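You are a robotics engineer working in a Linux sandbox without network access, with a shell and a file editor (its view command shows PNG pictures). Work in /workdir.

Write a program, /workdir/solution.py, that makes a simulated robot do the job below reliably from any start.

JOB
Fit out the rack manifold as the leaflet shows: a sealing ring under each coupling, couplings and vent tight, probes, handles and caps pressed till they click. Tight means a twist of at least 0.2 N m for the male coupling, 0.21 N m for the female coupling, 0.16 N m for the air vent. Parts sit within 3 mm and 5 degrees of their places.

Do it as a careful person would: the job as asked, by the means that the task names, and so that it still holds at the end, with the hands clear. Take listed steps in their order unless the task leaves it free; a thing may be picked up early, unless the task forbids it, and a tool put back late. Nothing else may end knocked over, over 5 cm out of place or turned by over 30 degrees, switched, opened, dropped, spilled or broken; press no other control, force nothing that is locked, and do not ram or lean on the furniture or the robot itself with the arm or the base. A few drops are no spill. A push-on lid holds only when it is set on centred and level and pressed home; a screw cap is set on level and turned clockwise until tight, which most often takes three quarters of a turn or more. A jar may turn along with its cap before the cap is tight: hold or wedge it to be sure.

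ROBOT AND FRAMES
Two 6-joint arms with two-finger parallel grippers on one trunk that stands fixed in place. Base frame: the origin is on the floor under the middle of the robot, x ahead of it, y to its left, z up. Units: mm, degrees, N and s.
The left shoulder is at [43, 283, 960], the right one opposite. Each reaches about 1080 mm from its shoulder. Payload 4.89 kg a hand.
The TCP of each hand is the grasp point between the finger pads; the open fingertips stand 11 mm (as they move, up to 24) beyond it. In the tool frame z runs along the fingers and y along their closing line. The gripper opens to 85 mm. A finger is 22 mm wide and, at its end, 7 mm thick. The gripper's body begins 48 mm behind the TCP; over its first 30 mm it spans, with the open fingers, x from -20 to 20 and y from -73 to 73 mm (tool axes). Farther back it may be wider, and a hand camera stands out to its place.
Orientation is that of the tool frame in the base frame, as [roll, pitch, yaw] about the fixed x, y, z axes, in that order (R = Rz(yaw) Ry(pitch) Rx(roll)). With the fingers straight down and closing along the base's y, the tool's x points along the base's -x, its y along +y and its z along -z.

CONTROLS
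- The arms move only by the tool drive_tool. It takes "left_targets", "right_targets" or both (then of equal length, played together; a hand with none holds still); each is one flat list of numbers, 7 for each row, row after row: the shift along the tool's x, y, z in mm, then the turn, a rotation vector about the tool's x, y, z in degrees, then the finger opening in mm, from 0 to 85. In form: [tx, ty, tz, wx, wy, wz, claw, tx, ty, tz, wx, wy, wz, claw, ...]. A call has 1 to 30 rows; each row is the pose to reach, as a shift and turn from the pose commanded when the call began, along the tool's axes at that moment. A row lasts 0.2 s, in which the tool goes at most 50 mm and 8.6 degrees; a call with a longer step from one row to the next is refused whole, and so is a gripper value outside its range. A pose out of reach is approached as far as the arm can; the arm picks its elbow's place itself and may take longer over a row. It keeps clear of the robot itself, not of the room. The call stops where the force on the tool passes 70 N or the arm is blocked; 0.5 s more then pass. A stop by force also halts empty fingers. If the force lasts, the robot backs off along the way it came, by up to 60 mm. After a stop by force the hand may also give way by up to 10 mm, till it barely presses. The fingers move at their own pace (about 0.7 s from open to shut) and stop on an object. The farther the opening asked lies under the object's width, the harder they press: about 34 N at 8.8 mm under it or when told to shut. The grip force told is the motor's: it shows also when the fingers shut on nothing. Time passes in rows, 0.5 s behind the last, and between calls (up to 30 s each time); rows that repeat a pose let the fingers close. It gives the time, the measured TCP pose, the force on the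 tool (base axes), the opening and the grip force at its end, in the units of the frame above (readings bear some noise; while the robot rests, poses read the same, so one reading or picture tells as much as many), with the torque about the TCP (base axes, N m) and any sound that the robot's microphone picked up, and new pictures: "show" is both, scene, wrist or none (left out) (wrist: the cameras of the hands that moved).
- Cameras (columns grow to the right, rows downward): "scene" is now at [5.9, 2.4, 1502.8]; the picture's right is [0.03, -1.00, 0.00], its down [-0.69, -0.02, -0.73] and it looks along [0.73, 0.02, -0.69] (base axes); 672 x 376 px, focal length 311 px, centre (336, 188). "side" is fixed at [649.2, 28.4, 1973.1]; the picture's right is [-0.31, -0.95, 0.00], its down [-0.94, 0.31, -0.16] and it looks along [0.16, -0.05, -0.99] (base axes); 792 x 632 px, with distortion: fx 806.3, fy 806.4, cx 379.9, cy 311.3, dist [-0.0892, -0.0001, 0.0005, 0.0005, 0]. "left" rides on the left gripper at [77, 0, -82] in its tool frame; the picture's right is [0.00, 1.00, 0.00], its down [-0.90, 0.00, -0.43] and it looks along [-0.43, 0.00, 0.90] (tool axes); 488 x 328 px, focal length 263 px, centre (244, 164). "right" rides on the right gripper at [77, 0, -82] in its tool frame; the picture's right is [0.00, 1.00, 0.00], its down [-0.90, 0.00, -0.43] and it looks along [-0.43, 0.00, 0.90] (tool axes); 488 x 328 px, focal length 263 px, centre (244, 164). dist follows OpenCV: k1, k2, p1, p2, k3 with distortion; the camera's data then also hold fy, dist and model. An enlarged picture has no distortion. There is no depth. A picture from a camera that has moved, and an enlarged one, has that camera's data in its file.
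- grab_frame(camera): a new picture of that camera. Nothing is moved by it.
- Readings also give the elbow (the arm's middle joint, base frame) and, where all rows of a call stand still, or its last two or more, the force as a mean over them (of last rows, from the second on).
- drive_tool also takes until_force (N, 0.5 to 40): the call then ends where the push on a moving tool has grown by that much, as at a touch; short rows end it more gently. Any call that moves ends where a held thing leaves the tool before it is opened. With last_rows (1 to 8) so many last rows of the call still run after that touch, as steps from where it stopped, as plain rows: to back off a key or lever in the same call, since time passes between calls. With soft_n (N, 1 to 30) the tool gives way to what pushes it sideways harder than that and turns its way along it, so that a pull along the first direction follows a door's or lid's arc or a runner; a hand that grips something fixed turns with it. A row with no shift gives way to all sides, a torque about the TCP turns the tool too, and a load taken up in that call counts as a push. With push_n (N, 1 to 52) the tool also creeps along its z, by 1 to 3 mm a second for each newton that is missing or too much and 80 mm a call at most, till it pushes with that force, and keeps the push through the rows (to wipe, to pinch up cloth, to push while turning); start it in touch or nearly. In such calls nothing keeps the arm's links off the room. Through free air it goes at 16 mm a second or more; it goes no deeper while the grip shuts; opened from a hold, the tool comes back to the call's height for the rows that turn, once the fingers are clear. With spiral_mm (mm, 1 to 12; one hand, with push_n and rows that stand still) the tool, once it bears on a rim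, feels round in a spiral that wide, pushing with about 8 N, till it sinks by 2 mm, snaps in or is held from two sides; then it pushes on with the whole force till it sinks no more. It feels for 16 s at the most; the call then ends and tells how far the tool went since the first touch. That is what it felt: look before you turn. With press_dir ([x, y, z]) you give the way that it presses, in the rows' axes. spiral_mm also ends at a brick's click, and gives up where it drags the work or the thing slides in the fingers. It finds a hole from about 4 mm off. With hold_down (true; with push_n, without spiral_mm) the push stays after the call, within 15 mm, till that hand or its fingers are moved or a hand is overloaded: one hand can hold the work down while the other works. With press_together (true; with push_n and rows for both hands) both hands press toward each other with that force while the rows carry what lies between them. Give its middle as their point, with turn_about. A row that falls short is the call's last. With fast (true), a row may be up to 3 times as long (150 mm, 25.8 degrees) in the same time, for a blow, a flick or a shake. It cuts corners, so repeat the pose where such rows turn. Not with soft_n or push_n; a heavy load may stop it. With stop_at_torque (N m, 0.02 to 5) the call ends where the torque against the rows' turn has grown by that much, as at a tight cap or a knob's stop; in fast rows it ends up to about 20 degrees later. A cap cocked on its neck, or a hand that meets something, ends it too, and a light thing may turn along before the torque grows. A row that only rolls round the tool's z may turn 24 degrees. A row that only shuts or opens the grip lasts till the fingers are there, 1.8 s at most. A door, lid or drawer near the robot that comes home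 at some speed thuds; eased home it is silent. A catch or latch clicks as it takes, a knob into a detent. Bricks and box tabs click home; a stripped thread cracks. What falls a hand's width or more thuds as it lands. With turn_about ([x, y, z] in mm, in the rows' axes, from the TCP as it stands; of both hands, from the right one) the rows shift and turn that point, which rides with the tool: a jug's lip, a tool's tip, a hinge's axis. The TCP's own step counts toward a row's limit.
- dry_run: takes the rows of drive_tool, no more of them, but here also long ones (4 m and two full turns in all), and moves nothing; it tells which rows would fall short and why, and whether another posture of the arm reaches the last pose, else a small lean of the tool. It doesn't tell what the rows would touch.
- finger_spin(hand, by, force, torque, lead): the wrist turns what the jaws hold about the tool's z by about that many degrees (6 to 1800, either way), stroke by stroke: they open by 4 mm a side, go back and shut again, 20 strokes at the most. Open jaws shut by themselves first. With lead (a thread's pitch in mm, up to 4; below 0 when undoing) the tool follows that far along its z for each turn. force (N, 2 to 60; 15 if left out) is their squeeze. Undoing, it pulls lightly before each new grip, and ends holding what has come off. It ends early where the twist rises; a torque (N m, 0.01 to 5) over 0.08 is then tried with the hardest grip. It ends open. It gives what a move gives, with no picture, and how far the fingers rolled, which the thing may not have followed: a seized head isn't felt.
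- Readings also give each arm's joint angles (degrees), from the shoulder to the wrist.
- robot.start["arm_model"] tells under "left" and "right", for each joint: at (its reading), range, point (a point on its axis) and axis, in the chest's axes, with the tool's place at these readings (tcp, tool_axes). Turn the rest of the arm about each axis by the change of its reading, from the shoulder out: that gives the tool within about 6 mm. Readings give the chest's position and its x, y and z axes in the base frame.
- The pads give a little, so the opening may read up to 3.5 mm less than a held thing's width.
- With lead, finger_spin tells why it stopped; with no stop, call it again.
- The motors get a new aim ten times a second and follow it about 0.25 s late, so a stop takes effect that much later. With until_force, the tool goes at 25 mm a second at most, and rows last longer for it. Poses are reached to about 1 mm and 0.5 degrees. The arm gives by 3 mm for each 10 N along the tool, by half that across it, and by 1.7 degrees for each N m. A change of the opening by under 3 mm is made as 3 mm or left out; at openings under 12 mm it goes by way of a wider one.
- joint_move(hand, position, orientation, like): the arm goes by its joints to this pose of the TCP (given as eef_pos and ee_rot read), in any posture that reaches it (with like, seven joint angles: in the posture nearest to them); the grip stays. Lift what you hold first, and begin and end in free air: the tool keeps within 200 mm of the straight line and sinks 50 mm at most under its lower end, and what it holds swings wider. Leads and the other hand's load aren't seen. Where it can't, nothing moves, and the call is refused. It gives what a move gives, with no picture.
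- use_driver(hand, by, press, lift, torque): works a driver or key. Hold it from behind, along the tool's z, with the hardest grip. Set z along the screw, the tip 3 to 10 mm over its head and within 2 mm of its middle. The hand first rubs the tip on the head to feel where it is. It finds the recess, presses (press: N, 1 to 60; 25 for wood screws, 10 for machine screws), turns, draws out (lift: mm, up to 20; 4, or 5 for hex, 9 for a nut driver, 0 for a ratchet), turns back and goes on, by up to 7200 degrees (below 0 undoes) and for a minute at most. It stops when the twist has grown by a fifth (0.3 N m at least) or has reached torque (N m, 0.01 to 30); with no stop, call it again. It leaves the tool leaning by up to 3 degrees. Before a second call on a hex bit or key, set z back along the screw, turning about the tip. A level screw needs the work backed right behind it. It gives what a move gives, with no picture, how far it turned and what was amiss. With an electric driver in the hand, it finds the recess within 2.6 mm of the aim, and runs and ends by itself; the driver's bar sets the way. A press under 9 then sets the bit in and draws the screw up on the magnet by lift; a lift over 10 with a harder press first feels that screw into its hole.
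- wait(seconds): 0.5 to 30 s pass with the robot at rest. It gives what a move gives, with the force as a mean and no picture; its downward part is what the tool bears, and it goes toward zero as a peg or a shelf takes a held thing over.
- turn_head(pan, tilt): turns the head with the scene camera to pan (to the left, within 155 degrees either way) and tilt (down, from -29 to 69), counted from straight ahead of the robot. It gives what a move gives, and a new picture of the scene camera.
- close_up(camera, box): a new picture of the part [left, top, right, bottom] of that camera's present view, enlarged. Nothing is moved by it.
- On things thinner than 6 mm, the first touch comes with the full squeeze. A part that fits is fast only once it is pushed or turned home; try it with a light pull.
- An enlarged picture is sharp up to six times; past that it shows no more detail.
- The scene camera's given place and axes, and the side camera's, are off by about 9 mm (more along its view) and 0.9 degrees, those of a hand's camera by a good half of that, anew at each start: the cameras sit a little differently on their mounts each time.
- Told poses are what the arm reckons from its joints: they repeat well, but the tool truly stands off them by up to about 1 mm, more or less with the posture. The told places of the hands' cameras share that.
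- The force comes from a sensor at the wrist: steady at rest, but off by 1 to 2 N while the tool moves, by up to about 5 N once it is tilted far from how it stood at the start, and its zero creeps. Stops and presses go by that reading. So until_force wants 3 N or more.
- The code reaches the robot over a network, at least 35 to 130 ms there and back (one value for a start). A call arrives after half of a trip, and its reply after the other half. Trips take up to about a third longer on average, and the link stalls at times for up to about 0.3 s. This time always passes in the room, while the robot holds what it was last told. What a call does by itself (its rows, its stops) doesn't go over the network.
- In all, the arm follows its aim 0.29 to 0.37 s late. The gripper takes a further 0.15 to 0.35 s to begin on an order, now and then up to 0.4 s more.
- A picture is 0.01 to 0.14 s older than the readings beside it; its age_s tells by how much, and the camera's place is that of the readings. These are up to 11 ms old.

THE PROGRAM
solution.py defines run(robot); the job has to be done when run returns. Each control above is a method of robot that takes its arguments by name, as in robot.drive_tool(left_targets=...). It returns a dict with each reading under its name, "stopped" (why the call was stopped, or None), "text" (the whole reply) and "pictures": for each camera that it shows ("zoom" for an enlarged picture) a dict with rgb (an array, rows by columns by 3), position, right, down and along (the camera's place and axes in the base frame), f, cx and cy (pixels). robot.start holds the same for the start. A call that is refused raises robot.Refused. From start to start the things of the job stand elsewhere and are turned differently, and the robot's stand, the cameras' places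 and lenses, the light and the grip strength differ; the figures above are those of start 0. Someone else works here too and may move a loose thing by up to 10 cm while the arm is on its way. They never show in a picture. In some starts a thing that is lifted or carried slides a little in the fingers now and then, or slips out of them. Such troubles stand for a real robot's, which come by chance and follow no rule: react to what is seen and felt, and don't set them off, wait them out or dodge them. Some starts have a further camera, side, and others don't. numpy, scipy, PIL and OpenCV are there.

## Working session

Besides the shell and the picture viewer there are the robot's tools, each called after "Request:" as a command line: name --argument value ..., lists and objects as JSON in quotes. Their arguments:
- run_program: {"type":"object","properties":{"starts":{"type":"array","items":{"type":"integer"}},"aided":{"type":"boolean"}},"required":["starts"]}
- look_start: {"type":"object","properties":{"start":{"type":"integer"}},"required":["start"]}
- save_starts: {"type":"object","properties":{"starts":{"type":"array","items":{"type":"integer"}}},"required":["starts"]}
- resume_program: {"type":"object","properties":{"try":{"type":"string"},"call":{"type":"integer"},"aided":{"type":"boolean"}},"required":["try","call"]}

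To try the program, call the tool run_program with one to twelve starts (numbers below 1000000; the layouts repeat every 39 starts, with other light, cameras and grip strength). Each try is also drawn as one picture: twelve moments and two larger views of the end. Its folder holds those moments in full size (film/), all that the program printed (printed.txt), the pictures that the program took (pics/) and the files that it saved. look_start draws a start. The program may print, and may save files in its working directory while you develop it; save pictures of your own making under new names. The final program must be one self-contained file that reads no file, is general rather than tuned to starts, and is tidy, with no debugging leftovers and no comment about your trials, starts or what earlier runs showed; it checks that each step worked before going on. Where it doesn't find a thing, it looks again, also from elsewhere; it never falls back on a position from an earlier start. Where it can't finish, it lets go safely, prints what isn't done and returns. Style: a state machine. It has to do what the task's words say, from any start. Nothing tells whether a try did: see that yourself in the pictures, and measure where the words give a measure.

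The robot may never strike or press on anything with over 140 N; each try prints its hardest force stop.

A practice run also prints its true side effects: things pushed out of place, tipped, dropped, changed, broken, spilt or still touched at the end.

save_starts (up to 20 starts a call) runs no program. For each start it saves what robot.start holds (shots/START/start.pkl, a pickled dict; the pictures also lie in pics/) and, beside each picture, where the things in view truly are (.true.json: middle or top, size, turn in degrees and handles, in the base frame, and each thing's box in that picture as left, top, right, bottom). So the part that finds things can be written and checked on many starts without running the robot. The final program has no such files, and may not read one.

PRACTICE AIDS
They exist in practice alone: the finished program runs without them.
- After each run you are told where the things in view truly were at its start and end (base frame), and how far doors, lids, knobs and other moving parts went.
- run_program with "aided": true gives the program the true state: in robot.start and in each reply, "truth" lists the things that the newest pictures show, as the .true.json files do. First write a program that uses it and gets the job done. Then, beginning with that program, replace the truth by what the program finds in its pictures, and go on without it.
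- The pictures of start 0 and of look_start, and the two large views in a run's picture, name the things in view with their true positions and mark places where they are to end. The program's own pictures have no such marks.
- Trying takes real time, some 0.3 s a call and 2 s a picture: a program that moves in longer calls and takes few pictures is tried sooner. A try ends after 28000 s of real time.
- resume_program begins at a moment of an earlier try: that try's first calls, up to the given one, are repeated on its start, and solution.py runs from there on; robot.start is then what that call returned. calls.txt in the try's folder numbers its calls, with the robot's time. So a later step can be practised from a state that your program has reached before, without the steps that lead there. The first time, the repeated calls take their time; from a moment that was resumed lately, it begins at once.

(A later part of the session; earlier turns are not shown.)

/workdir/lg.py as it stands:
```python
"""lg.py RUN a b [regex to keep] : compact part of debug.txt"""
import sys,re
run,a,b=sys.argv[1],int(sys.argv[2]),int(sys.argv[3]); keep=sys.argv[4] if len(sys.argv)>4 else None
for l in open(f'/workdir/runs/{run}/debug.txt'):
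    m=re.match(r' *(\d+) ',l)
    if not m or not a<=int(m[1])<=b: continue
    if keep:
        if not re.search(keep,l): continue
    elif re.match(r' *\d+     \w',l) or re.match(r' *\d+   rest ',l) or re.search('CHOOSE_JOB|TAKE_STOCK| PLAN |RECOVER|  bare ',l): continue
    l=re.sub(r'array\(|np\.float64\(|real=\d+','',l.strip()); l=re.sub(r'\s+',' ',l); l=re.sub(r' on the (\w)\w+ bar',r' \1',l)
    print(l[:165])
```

Request:
run_program --starts '[75,76,77,78,79,80,81,82,83,84,85,86]'

```text
start 75: the program ran to its end; ended at 2384 s after 1297 calls; force stops 0; side effects: none; picture: runs/035_start75/film.png
truly, at the start (base frame, mm): rack manifold middle [726.0, -38.0, 777.0], turned 105.0 degrees; small sealing ring middle [755.0, 212.0, 761.0], turned -93.0 degrees; large sealing ring middle [758.0, 267.0, 761.0], turned -93.0 degrees; small sealing ring middle [817.0, 209.0, 761.0], turned -93.0 degrees; large sealing ring middle [819.0, 264.0, 761.0], turned -93.0 degrees; male coupling middle [890.0, -178.0, 752.0], turned -107.0 degrees; small dust cap middle [885.0, 58.0, 750.0], turned -89.0 degrees; female coupling middle [856.0, -439.0, 754.0], turned -7.0 degrees; large dust cap middle [636.0, -365.0, 747.0], turned -27.0 degrees; temperature probe middle [928.0, -1.0, 749.0], turned 35.0 degrees; valve handle middle [670.0, 205.0, 747.0], turned 166.0 degrees; male coupling middle [917.0, -345.0, 753.0], turned 10.0 degrees; small dust cap middle [682.0, -396.0, 750.0], turned -96.0 degrees; female coupling middle [920.0, -397.0, 754.0], turned 117.0 degrees; large dust cap middle [827.0, -255.0, 757.0], turned 9.0 degrees; temperature probe middle [926.0, 177.0, 749.0], turned 99.0 degrees
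truly, at the end (base frame, mm): rack manifold middle [727.0, -37.0, 777.0], turned 105.0 degrees; small sealing ring middle [694.0, -75.0, 806.0], turned -68.0 degrees; large sealing ring middle [676.0, -12.0, 806.0], turned -162.0 degrees; small sealing ring middle [775.0, -53.0, 806.0], turned -151.0 degrees; large sealing ring middle [758.0, 11.0, 806.0], turned -116.0 degrees; male coupling middle [775.0, -53.0, 825.0], turned 25.0 degrees; small dust cap middle [775.0, -53.0, 848.0], turned -78.0 degrees; female coupling middle [758.0, 10.0, 827.0], turned 29.0 degrees; large dust cap middle [758.0, 10.0, 855.0], turned -62.0 degrees; temperature probe middle [663.0, 36.0, 822.0], turned -171.0 degrees; valve handle middle [795.0, -127.0, 812.0], turned 106.0 degrees; male coupling middle [694.0, -75.0, 825.0], turned 44.0 degrees; small dust cap middle [694.0, -75.0, 848.0], turned 170.0 degrees; female coupling middle [676.0, -12.0, 827.0], turned 52.0 degrees; large dust cap middle [676.0, -12.0, 855.0], turned 78.0 degrees; temperature probe middle [744.0, 58.0, 822.0], turned 50.0 degrees
left: [] setbacks 1

start 76: the program ran to its end; ended at 2585 s after 1511 calls; force stops 0; side effects: none; picture: runs/035_start76/film.png
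truly, at the start (base frame, mm): rack manifold middle [840.0, -33.0, 777.0], turned -90.0 degrees; small sealing ring middle [791.0, 192.0, 761.0], turned -95.0 degrees; large sealing ring middle [796.0, 246.0, 761.0], turned -95.0 degrees; small sealing ring middle [853.0, 187.0, 761.0], turned -95.0 degrees; large sealing ring middle [858.0, 242.0, 761.0], turned -95.0 degrees; male coupling middle [712.0, -338.0, 752.0], turned -57.0 degrees; small dust cap middle [1021.0, -307.0, 750.0], turned -13.0 degrees; female coupling middle [702.0, -125.0, 754.0], turned -142.0 degrees; large dust cap middle [707.0, -243.0, 747.0], turned -157.0 degrees; temperature probe middle [965.0, -72.0, 749.0], turned 135.0 degrees; valve handle middle [714.0, 150.0, 747.0], turned 51.0 degrees; male coupling middle [778.0, -215.0, 752.0], turned 47.0 degrees; small dust cap middle [858.0, -400.0, 760.0], turned -100.0 degrees; female coupling middle [983.0, -361.0, 755.0], turned 26.0 degrees; large dust cap middle [841.0, -301.0, 757.0], turned -90.0 degrees; temperature probe middle [795.0, 354.0, 749.0], turned -149.0 degrees
truly, at the end (base frame, mm): rack manifold middle [814.0, -74.0, 777.0], turned -89.0 degrees; small sealing ring middle [771.0, -46.0, 806.0], turned -95.0 degrees; large sealing ring middle [772.0, -111.0, 806.0], turned -141.0 degrees; small sealing ring middle [855.0, -46.0, 806.0], turned -112.0 degrees; large sealing ring middle [856.0, -111.0, 806.0], turned -119.0 degrees; male coupling middle [771.0, -46.0, 825.0], turned -82.0 degrees; small dust cap middle [771.0, -46.0, 848.0], turned -110.0 degrees; female coupling middle [772.0, -111.0, 827.0], turned 56.0 degrees; large dust cap middle [772.0, -111.0, 855.0], turned 138.0 degrees; temperature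 probe middle [857.0, -160.0, 822.0], turned -34.0 degrees; valve handle middle [771.0, 31.0, 812.0], turned -90.0 degrees; male coupling middle [855.0, -45.0, 825.0], turned 128.0 degrees; small dust cap middle [855.0, -45.0, 848.0], turned -40.0 degrees; female coupling middle [856.0, -110.0, 827.0], turned 105.0 degrees; large dust cap middle [856.0, -110.0, 855.0], turned -41.0 degrees; temperature probe middle [773.0, -161.0, 822.0], turned -164.0 degrees
left: [] setbacks 3

start 77: the program ran to its end; ended at 2272 s after 1303 calls; force stops 0; side effects: none; picture: runs/035_start77/film.png
truly, at the start (base frame, mm): rack manifold middle [687.0, 9.0, 777.0], turned -126.0 degrees; small sealing ring middle [743.0, 258.0, 761.0], turned -90.0 degrees; large sealing ring middle [743.0, 313.0, 761.0], turned -90.0 degrees; small sealing ring middle [805.0, 257.0, 761.0], turned -90.0 degrees; large sealing ring middle [805.0, 312.0, 761.0], turned -90.0 degrees; male coupling middle [904.0, -117.0, 752.0], turned -23.0 degrees; small dust cap middle [925.0, -250.0, 760.0], turned 149.0 degrees; female coupling middle [884.0, -348.0, 764.0], turned 43.0 degrees; large dust cap middle [606.0, -329.0, 747.0], turned -7.0 degrees; temperature probe middle [793.0, 386.0, 759.0], turned -177.0 degrees; valve handle middle [946.0, 255.0, 747.0], turned 146.0 degrees; male coupling middle [893.0, 86.0, 752.0], turned -141.0 degrees; small dust cap middle [855.0, -245.0, 760.0], turned 94.0 degrees; female coupling middle [676.0, -398.0, 754.0], turned -87.0 degrees; large dust cap middle [932.0, -30.0, 747.0], turned 78.0 degrees; temperature probe middle [673.0, 383.0, 749.0], turned -57.0 degrees
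truly, at the end (base frame, mm): rack manifold middle [687.0, 9.0, 777.0], turned -126.0 degrees; small sealing ring middle [737.0, 7.0, 806.0], turned -149.0 degrees; large sealing ring middle [699.0, -45.0, 806.0], turned -87.0 degrees; small sealing ring middle [670.0, 57.0, 806.0], turned -157.0 degrees; large sealing ring middle [631.0, 4.0, 806.0], turned -66.0 degrees; male coupling middle [670.0, 57.0, 825.0], turned -88.0 degrees; small dust cap middle [670.0, 57.0, 848.0], turned 111.0 degrees; female coupling middle [631.0, 4.0, 827.0], turned 71.0 degrees; large dust cap middle [631.0, 4.0, 855.0], turned 76.0 degrees; temperature probe middle [602.0, -36.0, 822.0], turned -175.0 degrees; valve handle middle [715.0, 119.0, 812.0], turned -126.0 degrees; male coupling middle [738.0, 7.0, 825.0], turned -71.0 degrees; small dust cap middle [738.0, 7.0, 848.0], turned 97.0 degrees; female coupling middle [699.0, -45.0, 827.0], turned -173.0 degrees; large dust cap middle [699.0, -45.0, 855.0], turned 123.0 degrees; temperature probe middle [670.0, -86.0, 822.0], turned 150.0 degrees
left: [] setbacks 2

start 78: the program ran to its end; ended at 2357 s after 1398 calls; force stops 0; side effects: none; picture: runs/035_start78/film.png
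truly, at the start (base frame, mm): rack manifold middle [790.0, 17.0, 777.0], turned -90.0 degrees; small sealing ring middle [701.0, 271.0, 761.0], turned -84.0 degrees; large sealing ring middle [695.0, 326.0, 761.0], turned -84.0 degrees; small sealing ring middle [763.0, 278.0, 761.0], turned -84.0 degrees; large sealing ring middle [756.0, 333.0, 761.0], turned -84.0 degrees; male coupling middle [915.0, -64.0, 752.0], turned 124.0 degrees; small dust cap middle [615.0, -246.0, 750.0], turned 22.0 degrees; female coupling middle [842.0, -290.0, 764.0], turned -27.0 degrees; large dust cap middle [976.0, -380.0, 747.0], turned 54.0 degrees; temperature probe middle [937.0, 214.0, 749.0], turned -119.0 degrees; valve handle middle [940.0, 299.0, 747.0], turned -136.0 degrees; male coupling middle [727.0, -285.0, 762.0], turned 163.0 degrees; small dust cap middle [940.0, -131.0, 750.0], turned 136.0 degrees; female coupling middle [831.0, -204.0, 764.0], turned -111.0 degrees; large dust cap middle [925.0, -236.0, 747.0], turned -154.0 degrees; temperature probe middle [821.0, 268.0, 759.0], turned 171.0 degrees
truly, at the end (base frame, mm): rack manifold middle [788.0, 16.0, 777.0], turned -90.0 degrees; small sealing ring middle [746.0, 44.0, 806.0], turned -75.0 degrees; large sealing ring middle [745.0, -21.0, 806.0], turned -161.0 degrees; small sealing ring middle [830.0, 44.0, 806.0], turned -135.0 degrees; large sealing ring middle [829.0, -21.0, 806.0], turned -172.0 degrees; male coupling middle [746.0, 44.0, 825.0], turned -151.0 degrees; small dust cap middle [746.0, 44.0, 848.0], turned -8.0 degrees; female coupling middle [745.0, -21.0, 827.0], turned -47.0 degrees; large dust cap middle [745.0, -21.0, 855.0], turned 51.0 degrees; temperature probe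 middle [829.0, -71.0, 822.0], turned -177.0 degrees; valve handle middle [746.0, 121.0, 812.0], turned -90.0 degrees; male coupling middle [830.0, 44.0, 825.0], turned 38.0 degrees; small dust cap middle [830.0, 44.0, 848.0], turned 105.0 degrees; female coupling middle [829.0, -21.0, 827.0], turned 34.0 degrees; large dust cap middle [829.0, -21.0, 855.0], turned -172.0 degrees; temperature probe middle [745.0, -71.0, 822.0], turned -175.0 degrees
left: [] setbacks 3

start 79: the program ran to its end; ended at 2389 s after 1280 calls; force stops 0; side effects: none; picture: runs/035_start79/film.png
truly, at the start (base frame, mm): rack manifold middle [790.0, 117.0, 777.0], turned -90.0 degrees; small sealing ring middle [738.0, 345.0, 761.0], turned -90.0 degrees; large sealing ring middle [738.0, 400.0, 761.0], turned -90.0 degrees; small sealing ring middle [800.0, 345.0, 761.0], turned -90.0 degrees; large sealing ring middle [800.0, 400.0, 761.0], turned -90.0 degrees; male coupling middle [648.0, -116.0, 752.0], turned -110.0 degrees; small dust cap middle [811.0, -204.0, 760.0], turned -160.0 degrees; female coupling middle [646.0, 41.0, 754.0], turned -71.0 degrees; large dust cap middle [762.0, -154.0, 757.0], turned 11.0 degrees; temperature probe middle [686.0, 513.0, 749.0], turned -73.0 degrees; valve handle middle [927.0, 387.0, 747.0], turned 19.0 degrees; male coupling middle [943.0, -223.0, 752.0], turned -93.0 degrees; small dust cap middle [791.0, -312.0, 750.0], turned 117.0 degrees; female coupling middle [647.0, -32.0, 754.0], turned 160.0 degrees; large dust cap middle [551.0, -166.0, 747.0], turned 163.0 degrees; temperature probe middle [839.0, 346.0, 759.0], turned -89.0 degrees
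truly, at the end (base frame, mm): rack manifold middle [790.0, 116.0, 777.0], turned -90.0 degrees; small sealing ring middle [748.0, 144.0, 806.0], turned -131.0 degrees; large sealing ring middle [748.0, 79.0, 806.0], turned -141.0 degrees; small sealing ring middle [832.0, 144.0, 806.0], turned -79.0 degrees; large sealing ring middle [831.0, 79.0, 806.0], turned -67.0 degrees; male coupling middle [748.0, 144.0, 825.0], turned 44.0 degrees; small dust cap middle [748.0, 144.0, 848.0], turned -89.0 degrees; female coupling middle [748.0, 79.0, 827.0], turned -49.0 degrees; large dust cap middle [748.0, 79.0, 855.0], turned -5.0 degrees; temperature probe middle [747.0, 29.0, 822.0], turned 175.0 degrees; valve handle middle [748.0, 221.0, 812.0], turned -90.0 degrees; male coupling middle [832.0, 144.0, 825.0], turned 1.0 degrees; small dust cap middle [832.0, 144.0, 848.0], turned 58.0 degrees; female coupling middle [832.0, 79.0, 827.0], turned 145.0 degrees; large dust cap middle [832.0, 79.0, 855.0], turned -138.0 degrees; temperature probe middle [831.0, 29.0, 822.0], turned -180.0 degrees
left: [] setbacks 1

start 80: the program ran to its end; ended at 2344 s after 1470 calls; force stops 0; side effects: none; picture: runs/035_start80/film.png
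truly, at the start (base frame, mm): rack manifold middle [791.0, 18.0, 777.0], turned 176.0 degrees; small sealing ring middle [788.0, 245.0, 761.0], turned -90.0 degrees; large sealing ring middle [788.0, 300.0, 761.0], turned -90.0 degrees; small sealing ring middle [850.0, 245.0, 761.0], turned -90.0 degrees; large sealing ring middle [850.0, 300.0, 761.0], turned -90.0 degrees; male coupling middle [803.0, -258.0, 763.0], turned 49.0 degrees; small dust cap middle [1038.0, -180.0, 750.0], turned 153.0 degrees; female coupling middle [702.0, -257.0, 754.0], turned 7.0 degrees; large dust cap middle [696.0, -360.0, 747.0], turned -86.0 degrees; temperature probe middle [813.0, 421.0, 749.0], turned -96.0 degrees; valve handle middle [703.0, 233.0, 747.0], turned 5.0 degrees; male coupling middle [969.0, -384.0, 752.0], turned 118.0 degrees; small dust cap middle [714.0, -172.0, 750.0], turned 29.0 degrees; female coupling middle [987.0, -225.0, 755.0], turned 135.0 degrees; large dust cap middle [897.0, -238.0, 757.0], turned 17.0 degrees; temperature probe middle [915.0, 380.0, 759.0], turned 25.0 degrees
truly, at the end (base frame, mm): rack manifold middle [720.0, 50.0, 777.0], turned 174.0 degrees; small sealing ring middle [743.0, 5.0, 806.0], turned -142.0 degrees; large sealing ring middle [679.0, 13.0, 806.0], turned -155.0 degrees; small sealing ring middle [752.0, 89.0, 806.0], turned -96.0 degrees; large sealing ring middle [688.0, 96.0, 806.0], turned -139.0 degrees; male coupling middle [753.0, 89.0, 825.0], turned 31.0 degrees; small dust cap middle [753.0, 89.0, 848.0], turned 172.0 degrees; female coupling middle [688.0, 96.0, 827.0], turned 30.0 degrees; large dust cap middle [688.0, 96.0, 855.0], turned -65.0 degrees; temperature probe middle [629.0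, 18.0, 822.0], turned -89.0 degrees; valve handle middle [829.0, 80.0, 812.0], turned -6.0 degrees; male coupling middle [743.0, 5.0, 825.0], turned 20.0 degrees; small dust cap middle [743.0, 5.0, 848.0], turned 65.0 degrees; female coupling middle [679.0, 13.0, 827.0], turned 98.0 degrees; large dust cap middle [679.0, 13.0, 855.0], turned -10.0 degrees; temperature probe middle [638.0, 102.0, 821.0], turned 141.0 degrees
left: [] setbacks 0

start 81: the program ran to its end; ended at 2744 s after 1555 calls; force stops 1, the hardest at 70 N; side effects: none; picture: runs/035_start81/film.png
truly, at the start (base frame, mm): rack manifold middle [824.0, 10.0, 777.0], turned 95.0 degrees; small sealing ring middle [721.0, 249.0, 761.0], turned -92.0 degrees; large sealing ring middle [723.0, 304.0, 761.0], turned -92.0 degrees; small sealing ring middle [783.0, 247.0, 761.0], turned -92.0 degrees; large sealing ring middle [785.0, 302.0, 761.0], turned -92.0 degrees; male coupling middle [826.0, -296.0, 762.0], turned 43.0 degrees; small dust cap middle [949.0, -76.0, 750.0], turned 174.0 degrees; female coupling middle [736.0, -402.0, 754.0], turned 114.0 degrees; large dust cap middle [593.0, -100.0, 747.0], turned 36.0 degrees; temperature probe middle [663.0, 154.0, 749.0], turned 113.0 degrees; valve handle middle [897.0, 225.0, 749.0], turned -6.0 degrees; male coupling middle [926.0, -191.0, 752.0], turned 100.0 degrees; small dust cap middle [960.0, -338.0, 750.0], turned 105.0 degrees; female coupling middle [697.0, -71.0, 754.0], turned 179.0 degrees; large dust cap middle [969.0, -280.0, 747.0], turned -86.0 degrees; temperature probe middle [644.0, 196.0, 749.0], turned -109.0 degrees
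truly, at the end (base frame, mm): rack manifold middle [807.0, -3.0, 777.0], turned 96.0 degrees; small sealing ring middle [851.0, -26.0, 806.0], turned 162.0 degrees; large sealing ring middle [845.0, 37.0, 806.0], turned -61.0 degrees; small sealing ring middle [768.0, -36.0, 806.0], turned -69.0 degrees; large sealing ring middle [761.0, 30.0, 806.0], turned -107.0 degrees; male coupling middle [851.0, -27.0, 825.0], turned -168.0 degrees; small dust cap middle [851.0, -27.0, 848.0], turned 173.0 degrees; female coupling middle [845.0, 38.0, 827.0], turned 51.0 degrees; large dust cap middle [845.0, 38.0, 855.0], turned 68.0 degrees; temperature probe middle [840.0, 87.0, 822.0], turned 171.0 degrees; valve handle middle [859.0, -104.0, 812.0], turned 96.0 degrees; male coupling middle [768.0, -35.0, 825.0], turned -86.0 degrees; small dust cap middle [768.0, -35.0, 848.0], turned 146.0 degrees; female coupling middle [761.0, 29.0, 827.0], turned 23.0 degrees; large dust cap middle [761.0, 29.0, 855.0], turned -108.0 degrees; temperature probe middle [756.0, 79.0, 822.0], turned -180.0 degrees
left: [] setbacks 2

start 82: the program ran to its end; ended at 2408 s after 1345 calls; force stops 0; side effects: none; picture: runs/035_start82/film.png
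truly, at the start (base frame, mm): rack manifold middle [724.0, 127.0, 777.0], turned 173.0 degrees; small sealing ring middle [807.0, 342.0, 761.0], turned -79.0 degrees; large sealing ring middle [797.0, 396.0, 761.0], turned -79.0 degrees; small sealing ring middle [868.0, 354.0, 761.0], turned -79.0 degrees; large sealing ring middle [857.0, 408.0, 761.0], turned -79.0 degrees; male coupling middle [806.0, -44.0, 752.0], turned 64.0 degrees; small dust cap middle [912.0, -165.0, 760.0], turned 139.0 degrees; female coupling middle [815.0, -100.0, 764.0], turned 11.0 degrees; large dust cap middle [691.0, -129.0, 747.0], turned -122.0 degrees; temperature probe middle [693.0, 382.0, 749.0], turned 100.0 degrees; valve handle middle [703.0, 438.0, 747.0], turned -99.0 degrees; male coupling middle [985.0, -110.0, 752.0], turned -169.0 degrees; small dust cap middle [884.0, -16.0, 750.0], turned 65.0 degrees; female coupling middle [934.0, -254.0, 764.0], turned -27.0 degrees; large dust cap middle [968.0, 63.0, 747.0], turned -146.0 degrees; temperature probe middle [986.0, 371.0, 749.0], turned 141.0 degrees
truly, at the end (base frame, mm): rack manifold middle [724.0, 126.0, 777.0], turned 174.0 degrees; small sealing ring middle [747.0, 82.0, 806.0], turned -77.0 degrees; large sealing ring middle [683.0, 89.0, 806.0], turned -156.0 degrees; small sealing ring middle [756.0, 165.0, 806.0], turned -130.0 degrees; large sealing ring middle [692.0, 172.0, 806.0], turned -54.0 degrees; male coupling middle [756.0, 165.0, 825.0], turned -3.0 degrees; small dust cap middle [756.0, 165.0, 848.0], turned 60.0 degrees; female coupling middle [691.0, 172.0, 827.0], turned -27.0 degrees; large dust cap middle [691.0, 172.0, 855.0], turned -77.0 degrees; temperature probe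 middle [633.0, 94.0, 821.0], turned -85.0 degrees; valve handle middle [833.0, 157.0, 812.0], turned -6.0 degrees; male coupling middle [747.0, 82.0, 825.0], turned -77.0 degrees; small dust cap middle [747.0, 82.0, 848.0], turned 171.0 degrees; female coupling middle [682.0, 89.0, 827.0], turned -48.0 degrees; large dust cap middle [682.0, 89.0, 855.0], turned -34.0 degrees; temperature probe middle [642.0, 178.0, 822.0], turned 151.0 degrees
left: [] setbacks 0

start 83: the program ran to its end; ended at 2269 s after 1220 calls; force stops 0; side effects: none; picture: runs/035_start83/film.png
truly, at the start (base frame, mm): rack manifold middle [790.0, -33.0, 777.0], turned -90.0 degrees; small sealing ring middle [700.0, 193.0, 761.0], turned -77.0 degrees; large sealing ring middle [688.0, 247.0, 761.0], turned -77.0 degrees; small sealing ring middle [760.0, 207.0, 761.0], turned -77.0 degrees; large sealing ring middle [748.0, 261.0, 761.0], turned -77.0 degrees; male coupling middle [668.0, -81.0, 752.0], turned -4.0 degrees; small dust cap middle [662.0, -212.0, 750.0], turned 44.0 degrees; female coupling middle [925.0, -398.0, 754.0], turned 110.0 degrees; large dust cap middle [802.0, -461.0, 747.0], turned 11.0 degrees; temperature probe middle [986.0, -135.0, 749.0], turned -166.0 degrees; valve handle middle [784.0, 147.0, 747.0], turned -178.0 degrees; male coupling middle [706.0, -257.0, 762.0], turned -111.0 degrees; small dust cap middle [595.0, -306.0, 750.0], turned 43.0 degrees; female coupling middle [850.0, -257.0, 764.0], turned 143.0 degrees; large dust cap middle [914.0, -169.0, 747.0], turned -136.0 degrees; temperature probe middle [960.0, 105.0, 749.0], turned -103.0 degrees
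truly, at the end (base frame, mm): rack manifold middle [789.0, -34.0, 777.0], turned -90.0 degrees; small sealing ring middle [748.0, -6.0, 806.0], turned -114.0 degrees; large sealing ring middle [747.0, -71.0, 806.0], turned -156.0 degrees; small sealing ring middle [831.0, -6.0, 806.0], turned -52.0 degrees; large sealing ring middle [832.0, -71.0, 806.0], turned -115.0 degrees; male coupling middle [747.0, -6.0, 825.0], turned 50.0 degrees; small dust cap middle [747.0, -6.0, 848.0], turned 94.0 degrees; female coupling middle [747.0, -71.0, 827.0], turned 47.0 degrees; large dust cap middle [747.0, -71.0, 855.0], turned 9.0 degrees; temperature probe middle [831.0, -121.0, 822.0], turned 173.0 degrees; valve handle middle [747.0, 71.0, 812.0], turned -90.0 degrees; male coupling middle [831.0, -6.0, 825.0], turned -10.0 degrees; small dust cap middle [831.0, -6.0, 848.0], turned -2.0 degrees; female coupling middle [831.0, -71.0, 827.0], turned 80.0 degrees; large dust cap middle [831.0, -71.0, 855.0], turned -114.0 degrees; temperature probe middle [747.0, -121.0, 822.0], turned 160.0 degrees
left: [] setbacks 1

start 84: the program ran to its end; ended at 2520 s after 1575 calls; force stops 0; side effects: none; picture: runs/035_start84/film.png
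truly, at the start (base frame, mm): rack manifold middle [813.0, 44.0, 777.0], turned -22.0 degrees; small sealing ring middle [775.0, 312.0, 761.0], turned -96.0 degrees; large sealing ring middle [781.0, 366.0, 761.0], turned -96.0 degrees; small sealing ring middle [837.0, 305.0, 761.0], turned -96.0 degrees; large sealing ring middle [842.0, 360.0, 761.0], turned -96.0 degrees; male coupling middle [929.0, -142.0, 762.0], turned 125.0 degrees; small dust cap middle [874.0, -127.0, 750.0], turned 10.0 degrees; female coupling middle [824.0, -107.0, 755.0], turned 60.0 degrees; large dust cap middle [590.0, -249.0, 747.0], turned 99.0 degrees; temperature probe middle [783.0, 212.0, 749.0], turned -117.0 degrees; valve handle middle [829.0, 462.0, 747.0], turned 177.0 degrees; male coupling middle [789.0, -293.0, 762.0], turned -51.0 degrees; small dust cap middle [807.0, -359.0, 750.0], turned 84.0 degrees; female coupling middle [981.0, -307.0, 754.0], turned -21.0 degrees; large dust cap middle [700.0, -292.0, 747.0], turned -100.0 degrees; temperature probe middle [688.0, 314.0, 749.0], turned 71.0 degrees
truly, at the end (base frame, mm): rack manifold middle [731.0, 98.0, 777.0], turned -21.0 degrees; small sealing ring middle [743.0, 137.0, 801.0], turned -119.0 degrees; large sealing ring middle [780.0, 123.0, 806.0], turned -146.0 degrees; small sealing ring middle [720.0, 147.0, 806.0], turned -126.0 degrees; large sealing ring middle [750.0, 45.0, 806.0], turned -99.0 degrees; male coupling middle [929.0, -142.0, 762.0], turned 125.0 degrees; small dust cap middle [874.0, -127.0, 750.0], turned 10.0 degrees; female coupling middle [750.0, 45.0, 827.0], turned 142.0 degrees; large dust cap middle [750.0, 45.0, 855.0], turned 174.0 degrees; temperature probe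 middle [797.0, 27.0, 822.0], turned -111.0 degrees; valve handle middle [618.0, 97.0, 812.0], turned -22.0 degrees; male coupling middle [720.0, 147.0, 825.0], turned -48.0 degrees; small dust cap middle [720.0, 147.0, 848.0], turned 101.0 degrees; female coupling middle [781.0, 123.0, 827.0], turned -10.0 degrees; large dust cap middle [781.0, 123.0, 855.0], turned -147.0 degrees; temperature probe middle [827.0, 105.0, 822.0], turned -111.0 degrees
left: ['green small ring on the supply bar', 'blue male coupling on the supply bar', 'blue small cap on the supply bar'] setbacks 15

start 85: the program ran to its end; ended at 2341 s after 1319 calls; force stops 0; side effects: none; picture: runs/035_start85/film.png
truly, at the start (base frame, mm): rack manifold middle [790.0, 67.0, 777.0], turned -90.0 degrees; small sealing ring middle [756.0, 300.0, 761.0], turned -84.0 degrees; large sealing ring middle [751.0, 355.0, 761.0], turned -84.0 degrees; small sealing ring middle [818.0, 306.0, 761.0], turned -84.0 degrees; large sealing ring middle [812.0, 361.0, 761.0], turned -84.0 degrees; male coupling middle [672.0, 112.0, 752.0], turned 109.0 degrees; small dust cap middle [915.0, 210.0, 750.0], turned -6.0 degrees; female coupling middle [648.0, -333.0, 754.0], turned 139.0 degrees; large dust cap middle [795.0, -301.0, 757.0], turned 93.0 degrees; temperature probe middle [885.0, 266.0, 749.0], turned -84.0 degrees; valve handle middle [923.0, 391.0, 747.0], turned -78.0 degrees; male coupling middle [762.0, -352.0, 752.0], turned -152.0 degrees; small dust cap middle [652.0, -265.0, 750.0], turned -180.0 degrees; female coupling middle [682.0, -163.0, 754.0], turned -151.0 degrees; large dust cap middle [1040.0, -142.0, 747.0], turned 72.0 degrees; temperature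 probe middle [680.0, 369.0, 749.0], turned 72.0 degrees
truly, at the end (base frame, mm): rack manifold middle [790.0, 67.0, 777.0], turned -90.0 degrees; small sealing ring middle [748.0, 95.0, 806.0], turned -70.0 degrees; large sealing ring middle [747.0, 30.0, 806.0], turned -64.0 degrees; small sealing ring middle [832.0, 95.0, 806.0], turned -113.0 degrees; large sealing ring middle [831.0, 30.0, 806.0], turned -104.0 degrees; male coupling middle [748.0, 95.0, 825.0], turned -100.0 degrees; small dust cap middle [748.0, 95.0, 848.0], turned -24.0 degrees; female coupling middle [748.0, 30.0, 827.0], turned 23.0 degrees; large dust cap middle [748.0, 30.0, 855.0], turned 166.0 degrees; temperature probe middle [831.0, -20.0, 822.0], turned -51.0 degrees; valve handle middle [748.0, 172.0, 812.0], turned -90.0 degrees; male coupling middle [832.0, 95.0, 825.0], turned 26.0 degrees; small dust cap middle [832.0, 95.0, 848.0], turned 143.0 degrees; female coupling middle [832.0, 30.0, 827.0], turned -140.0 degrees; large dust cap middle [832.0, 30.0, 855.0], turned 82.0 degrees; temperature probe middle [747.0, -20.0, 822.0], turned -168.0 degrees
left: [] setbacks 2

start 86: the program ran to its end; ended at 2545 s after 1471 calls; force stops 0; side effects: none; picture: runs/035_start86/film.png
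truly, at the start (base frame, mm): rack manifold middle [811.0, -27.0, 777.0], turned -86.0 degrees; small sealing ring middle [773.0, 199.0, 761.0], turned -92.0 degrees; large sealing ring middle [775.0, 254.0, 761.0], turned -92.0 degrees; small sealing ring middle [835.0, 197.0, 761.0], turned -92.0 degrees; large sealing ring middle [837.0, 252.0, 761.0], turned -92.0 degrees; male coupling middle [853.0, -276.0, 762.0], turned -125.0 degrees; small dust cap middle [849.0, -455.0, 750.0], turned 32.0 degrees; female coupling middle [752.0, -453.0, 754.0], turned 173.0 degrees; large dust cap middle [934.0, -442.0, 747.0], turned 95.0 degrees; temperature probe middle [673.0, 176.0, 749.0], turned 40.0 degrees; valve handle middle [662.0, 97.0, 747.0], turned 97.0 degrees; male coupling middle [681.0, -301.0, 753.0], turned 127.0 degrees; small dust cap middle [815.0, -210.0, 751.0], turned -170.0 degrees; female coupling middle [945.0, -347.0, 754.0], turned -165.0 degrees; large dust cap middle [582.0, -320.0, 747.0], turned 144.0 degrees; temperature probe middle [762.0, 317.0, 759.0], turned 167.0 degrees
truly, at the end (base frame, mm): rack manifold middle [811.0, -28.0, 777.0], turned -86.0 degrees; small sealing ring middle [766.0, -3.0, 806.0], turned -72.0 degrees; large sealing ring middle [771.0, -68.0, 806.0], turned -146.0 degrees; small sealing ring middle [850.0, 3.0, 806.0], turned -129.0 degrees; large sealing ring middle [855.0, -63.0, 806.0], turned -134.0 degrees; male coupling middle [767.0, -3.0, 825.0], turned -42.0 degrees; small dust cap middle [767.0, -3.0, 848.0], turned 111.0 degrees; female coupling middle [771.0, -68.0, 827.0], turned -169.0 degrees; large dust cap middle [771.0, -68.0, 855.0], turned 59.0 degrees; temperature probe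 middle [858.0, -112.0, 822.0], turned -168.0 degrees; valve handle middle [761.0, 73.0, 812.0], turned -86.0 degrees; male coupling middle [851.0, 2.0, 825.0], turned -116.0 degrees; small dust cap middle [851.0, 2.0, 848.0], turned 28.0 degrees; female coupling middle [855.0, -62.0, 827.0], turned 109.0 degrees; large dust cap middle [855.0, -62.0, 855.0], turned -126.0 degrees; temperature probe middle [775.0, -118.0, 822.0], turned -178.0 degrees
left: [] setbacks 1
```

```bash
cd /workdir; grep SETBACK runs/035_*/debug.txt | cut -c6-190
```

```text
035_start75/debug.txt: 902 SETBACK FIT red handle on the return bar | the red handle is not where it was
035_start76/debug.txt: 821 SETBACK FIT blue female coupling on the supply bar | the right arm was stopped: stopped in row 3 (right hand): the held thing left the tool; the commanded pos
035_start76/debug.txt: 956 SETBACK MOVE_PART white probe on the return bar | the fingers did not close on the white probe
035_start76/debug.txt:1045 SETBACK MOVE_PART white probe on the supply bar | the left arm was stopped: stopped in row 3 (left hand): the held thing left the tool; the commanded pose is 
035_start77/debug.txt: 654 SETBACK MOVE_PART brass air vent on the return bar | the right arm was stopped: stopped in row 3 (right hand): the held thing left the tool; the commanded pos
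035_start77/debug.txt: 996 SETBACK FIT blue handle on the supply bar | the fingers did not close on the blue handle
035_start78/debug.txt: 692 SETBACK FIT blue female coupling on the supply bar | the blue female coupling on the supply bar does not go in
035_start78/debug.txt: 772 SETBACK FIT brass air vent on the return bar | the right arm was stopped: stopped in row 3 (right hand): the held thing left the tool; the commanded pose is n
035_start78/debug.txt:1074 SETBACK MOVE_PART blue handle on the supply bar | the blue handle is not where it was
035_start79/debug.txt: 497 SETBACK MOVE_PART blue male coupling on the supply bar | the fingers did not close on the blue male coupling
035_start81/debug.txt: 541 SETBACK FIT blue male coupling on the supply bar | the blue male coupling has slipped
035_start81/debug.txt: 826 SETBACK FIT brass air vent on the return bar | the right arm was stopped: stopped in row 3 (right hand): the held thing left the tool; the commanded pose is n
035_start83/debug.txt: 336 SETBACK MOVE_PART orange large ring on the return bar | the left arm was stopped: stopped in row 10 (left hand): the held thing left the tool; the commanded p
035_start84/debug.txt: 286 SETBACK FIT green small ring on the return bar | the left arm was stopped: stopped in row 7 (left hand): the held thing left the tool; the commanded pose is n
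035_start84/debug.txt: 460 SETBACK PLAN green small ring on the supply bar | there is no way to get at the green small ring
035_start84/debug.txt: 471 SETBACK PLAN green small ring on the supply bar | there is no way to get at the green small ring
035_start84/debug.txt: 480 SETBACK PLAN green small ring on the supply bar | there is no way to get at the green small ring
035_start84/debug.txt: 532 SETBACK PLAN green small ring on the supply bar | there is no way to get at the green small ring
035_start84/debug.txt: 541 SETBACK PLAN green small ring on the supply bar | there is no way to get at the green small ring
035_start84/debug.txt: 548 SETBACK PLAN green small ring on the supply bar | there is no way to get at the green small ring
035_start84/debug.txt: 606 SETBACK PLAN green small ring on the supply bar | there is no way to get at the green small ring
035_start84/debug.txt: 617 SETBACK PLAN green small ring on the supply bar | there is no way to get at the green small ring
035_start84/debug.txt: 626 SETBACK PLAN green small ring on the supply bar | there is no way to get at the green small ring
035_start84/debug.txt: 685 SETBACK PLAN green small ring on the supply bar | there is no way to get at the green small ring
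035_start84/debug.txt: 694 SETBACK PLAN green small ring on the supply bar | there is no way to get at the green small ring
035_start84/debug.txt: 701 SETBACK PLAN green small ring on the supply bar | there is no way to get at the green small ring
035_start84/debug.txt: 832 SETBACK MOVE_PART red male coupling on the return bar | the red male coupling is not where it was
035_start84/debug.txt:1238 SETBACK MOVE_PART red handle on the return bar | the left arm was stopped: stopped in row 7 (left hand): the held thing left the tool; the commanded pose is n
035_start85/debug.txt: 411 SETBACK MOVE_PART red male coupling on the return bar | the fingers did not close on the red male coupling
035_start85/debug.txt: 789 SETBACK FIT white probe on the return bar | the left arm was stopped: stopped in row 9 (left hand): the held thing left the tool; the commanded pose is now th
035_start86/debug.txt: 430 SETBACK FIT orange large ring on the return bar | the fingers did not close on the orange large ring
```

View /workdir/runs/035_start84/film.png

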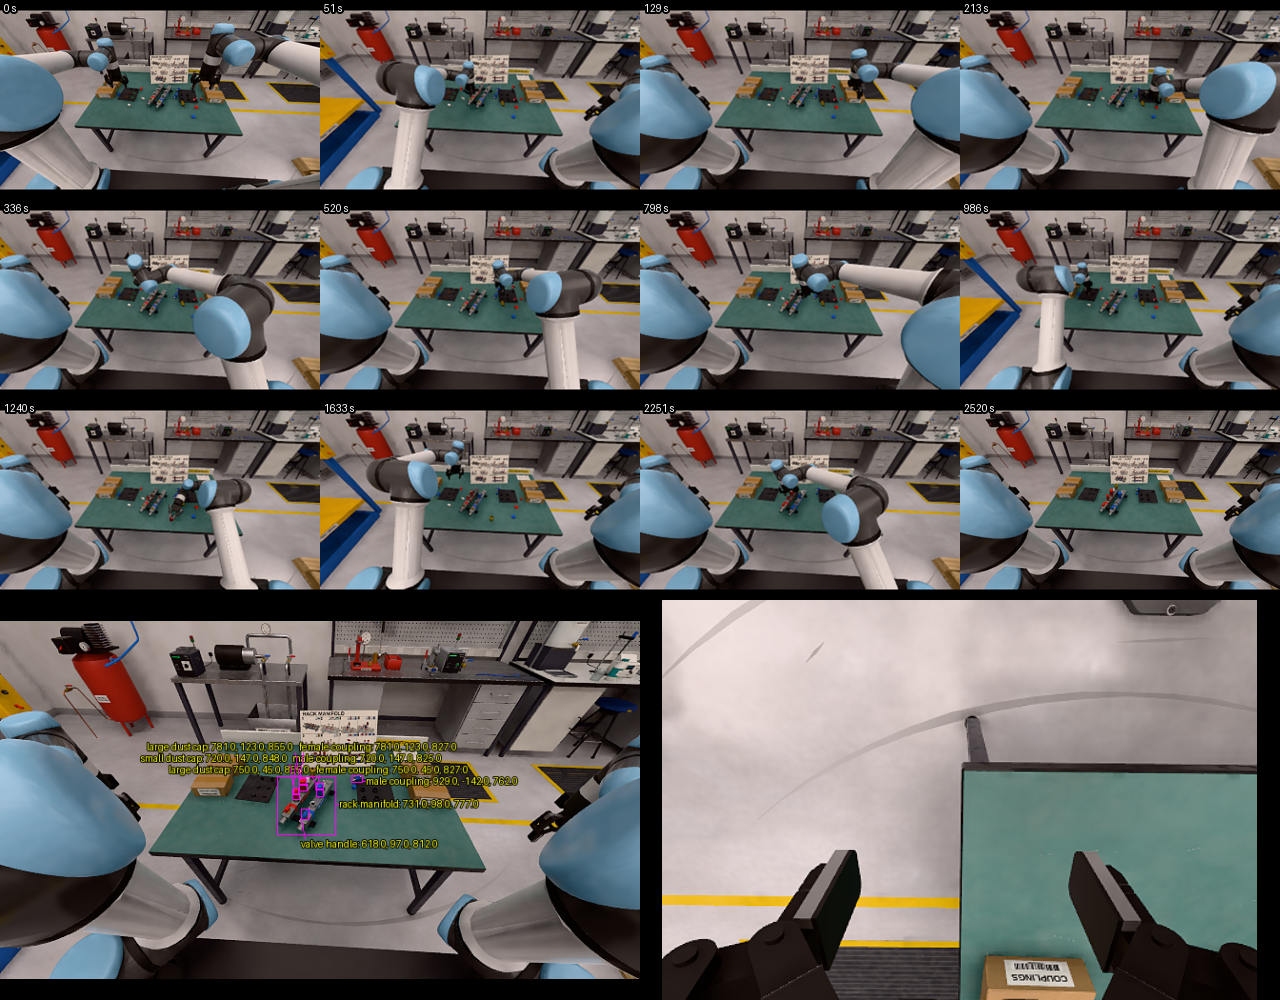

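```bash
cd /workdir && python3 lg.py 035_start84 270 482 | cut -c1-210 | head -110
```

```text
272 ends white probe 0.66 0.22 q 0.54 0.45
272 located green small ring ([776.21, 311.05, 761.37]), [ 0., -0., 1.]), 0.7)
272 FIT left t=354 
274 place green small ring r [-0.23 -0.17 0. ] q 0.91
276 pre-grasp green small ring q 0.89 seen 1.00 moved 0.7 turn 0.0
279 support drop 10.1 error 0.3
282 grip green small ring width 24.1 of 24.4 force 16.0 tilt 0 cost 0.2 patch on pad [ 0. 0. -2.4] miss [-0.03 -0.12 0.2 ]
285 in hand green small ring q 0.55 near 0.70 far 0.75 shift 0.6 [-0.08 0.58 -0.09] axis [-0. -0. 0.]
286 SETBACK FIT green small ring r | the left arm was stopped: stopped in row 7 (left hand): the held thing left the tool; the commanded pose is now the measured one
286 SEARCH left t=376 
300 identify [777.65 121. 812.96] []
300 identify [720.07 141.49 812.96] []
300 identify [735.93 141.4 799.96] [('green small ring', 0.11), 0.86))]
300 identify [729.75 138.97 812.96] []
310 identify [782.87 134.01 812.96] []
310 identify [726.57 153.45 812.96] []
310 identify [734.51 136.54 798.96] []
310 identify [735.51 138.28 798.96] []
310 identify [768.83 52.48 745.96] []
310 identify [728.87 68.5 745.96] []
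331 LOCATE right green small ring r t=415 
342 located green small ring ([837.64, 304.78, 761.37]), [ 0., -0., 1.]), 0.68)
342 FIT left t=430 
344 place green small ring r [-0.3 0.2 0. ] q 0.76
344 ring [12.61 -5.5 0. ] q 0.12
346 pre-grasp green small ring q 0.90 seen 1.00 moved 0.5 turn 0.0
349 support drop 10.2 error 0.2
351 grip green small ring width 24.4 of 24.4 force 16.3 tilt 0 cost 0.2 patch on pad [ 0. 0. -2.4] miss [-0.39 0.05 0.2 ]
354 in hand green small ring q 0.57 near 0.73 far 0.75 shift 0.7 [0.09 0.63 0.09] axis [ 0. -0. 0.]
356 in hand green small ring q 0.49 near 0.84 far 0.89 shift 0.8 [0. 0.7 0.53] axis [ 0. -0. 0.]
358 lowered green small ring r [-0.24 0.05 -0.21]
361 CHECK_RING left t=458 
363 place green small ring r [-1.32 -0.25 0. ] q 0.44
363 ring [0.13 0.12 0. ] q 0.62
363 LOCATE left green small ring s t=460 
363 SEARCH left t=460 
363 SURVEY left t=460 
365 manifold score 0.83 [ 2.34 1.87 0. -0. -0. -0.96]
406 fixtures [('tray', [846., 363.]), -6), ('tray', [ 851., -231.]), 0), ('carton', [1000., 571.]), -4), ('carton', [830., 580.]), 3), ('carton', [ 998., -452.]), 4)
431 cap end blue small cap side 1 facing 0.89 ratio 1.00
440 identify [777.85 120.57 812.96] []
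440 identify [783.06 128.62 812.96] []
440 identify [720.18 140.83 812.96] []
440 identify [741.99 138.35 798.96] [('green small ring', 0.12), 0.89))]
440 identify [742.23 136.77 798.96] [('green small ring', 0.11), 0.9))]
452 identify [783.49 123.81 812.96] []
452 identify [775.41 119.85 812.96] []
452 identify [717.82 141.88 812.96] []
452 identify [689.01 68.91 812.96] []
452 identify [743.28 42.65 812.96] []
452 identify [742.06 137.2 798.96] [('green small ring', 0.57), 0.99))]
452 LOCATE left green small ring s t=555 
460 identify [781.05 122.75 812.96] []
460 identify [751.65 49.78 812.96] []
460 identify [723.93 144.5 812.96] []
460 located green small ring ([740.94, 138.48, 801.17]), [ 0.56, -0.28, 0.78]), 0.65)
460 moves left False None None
460 moves right False None None
460 moves left True None None
460 moves right True None None
460 LOCATE left green small ring s t=560 
471 identify [781.48 122.91 812.96] []
471 identify [752.02 49.76 812.96] []
471 identify [754.9 40.25 812.96] []
471 identify [783.42 114.03 812.96] []
471 identify [724.65 144.82 812.96] []
471 located green small ring ([741.32, 138.49, 801.04]), [ 0.59, -0.32, 0.74]), 0.82)
471 moves left False None None
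471 moves right False None None
471 moves left True None None
471 moves right True None None
471 LOCATE left green small ring s t=566 
480 identify [781.06 122.75 812.96] []
480 identify [751.27 49.61 812.96] []
480 identify [724. 144.64 812.96] []
480 identify [788.48 132.79 812.96] []
480 located green small ring ([741.03, 138.37, 799.66]), [ 0.63, -0.27, 0.73]), 0.83)
480 moves left False None None
480 moves right False None None
480 moves left True None None
480 moves right True None None
480 SPOT_MANIFOLD left t=571 
482 scene score 0.83
482 SURVEY left t=577 
```

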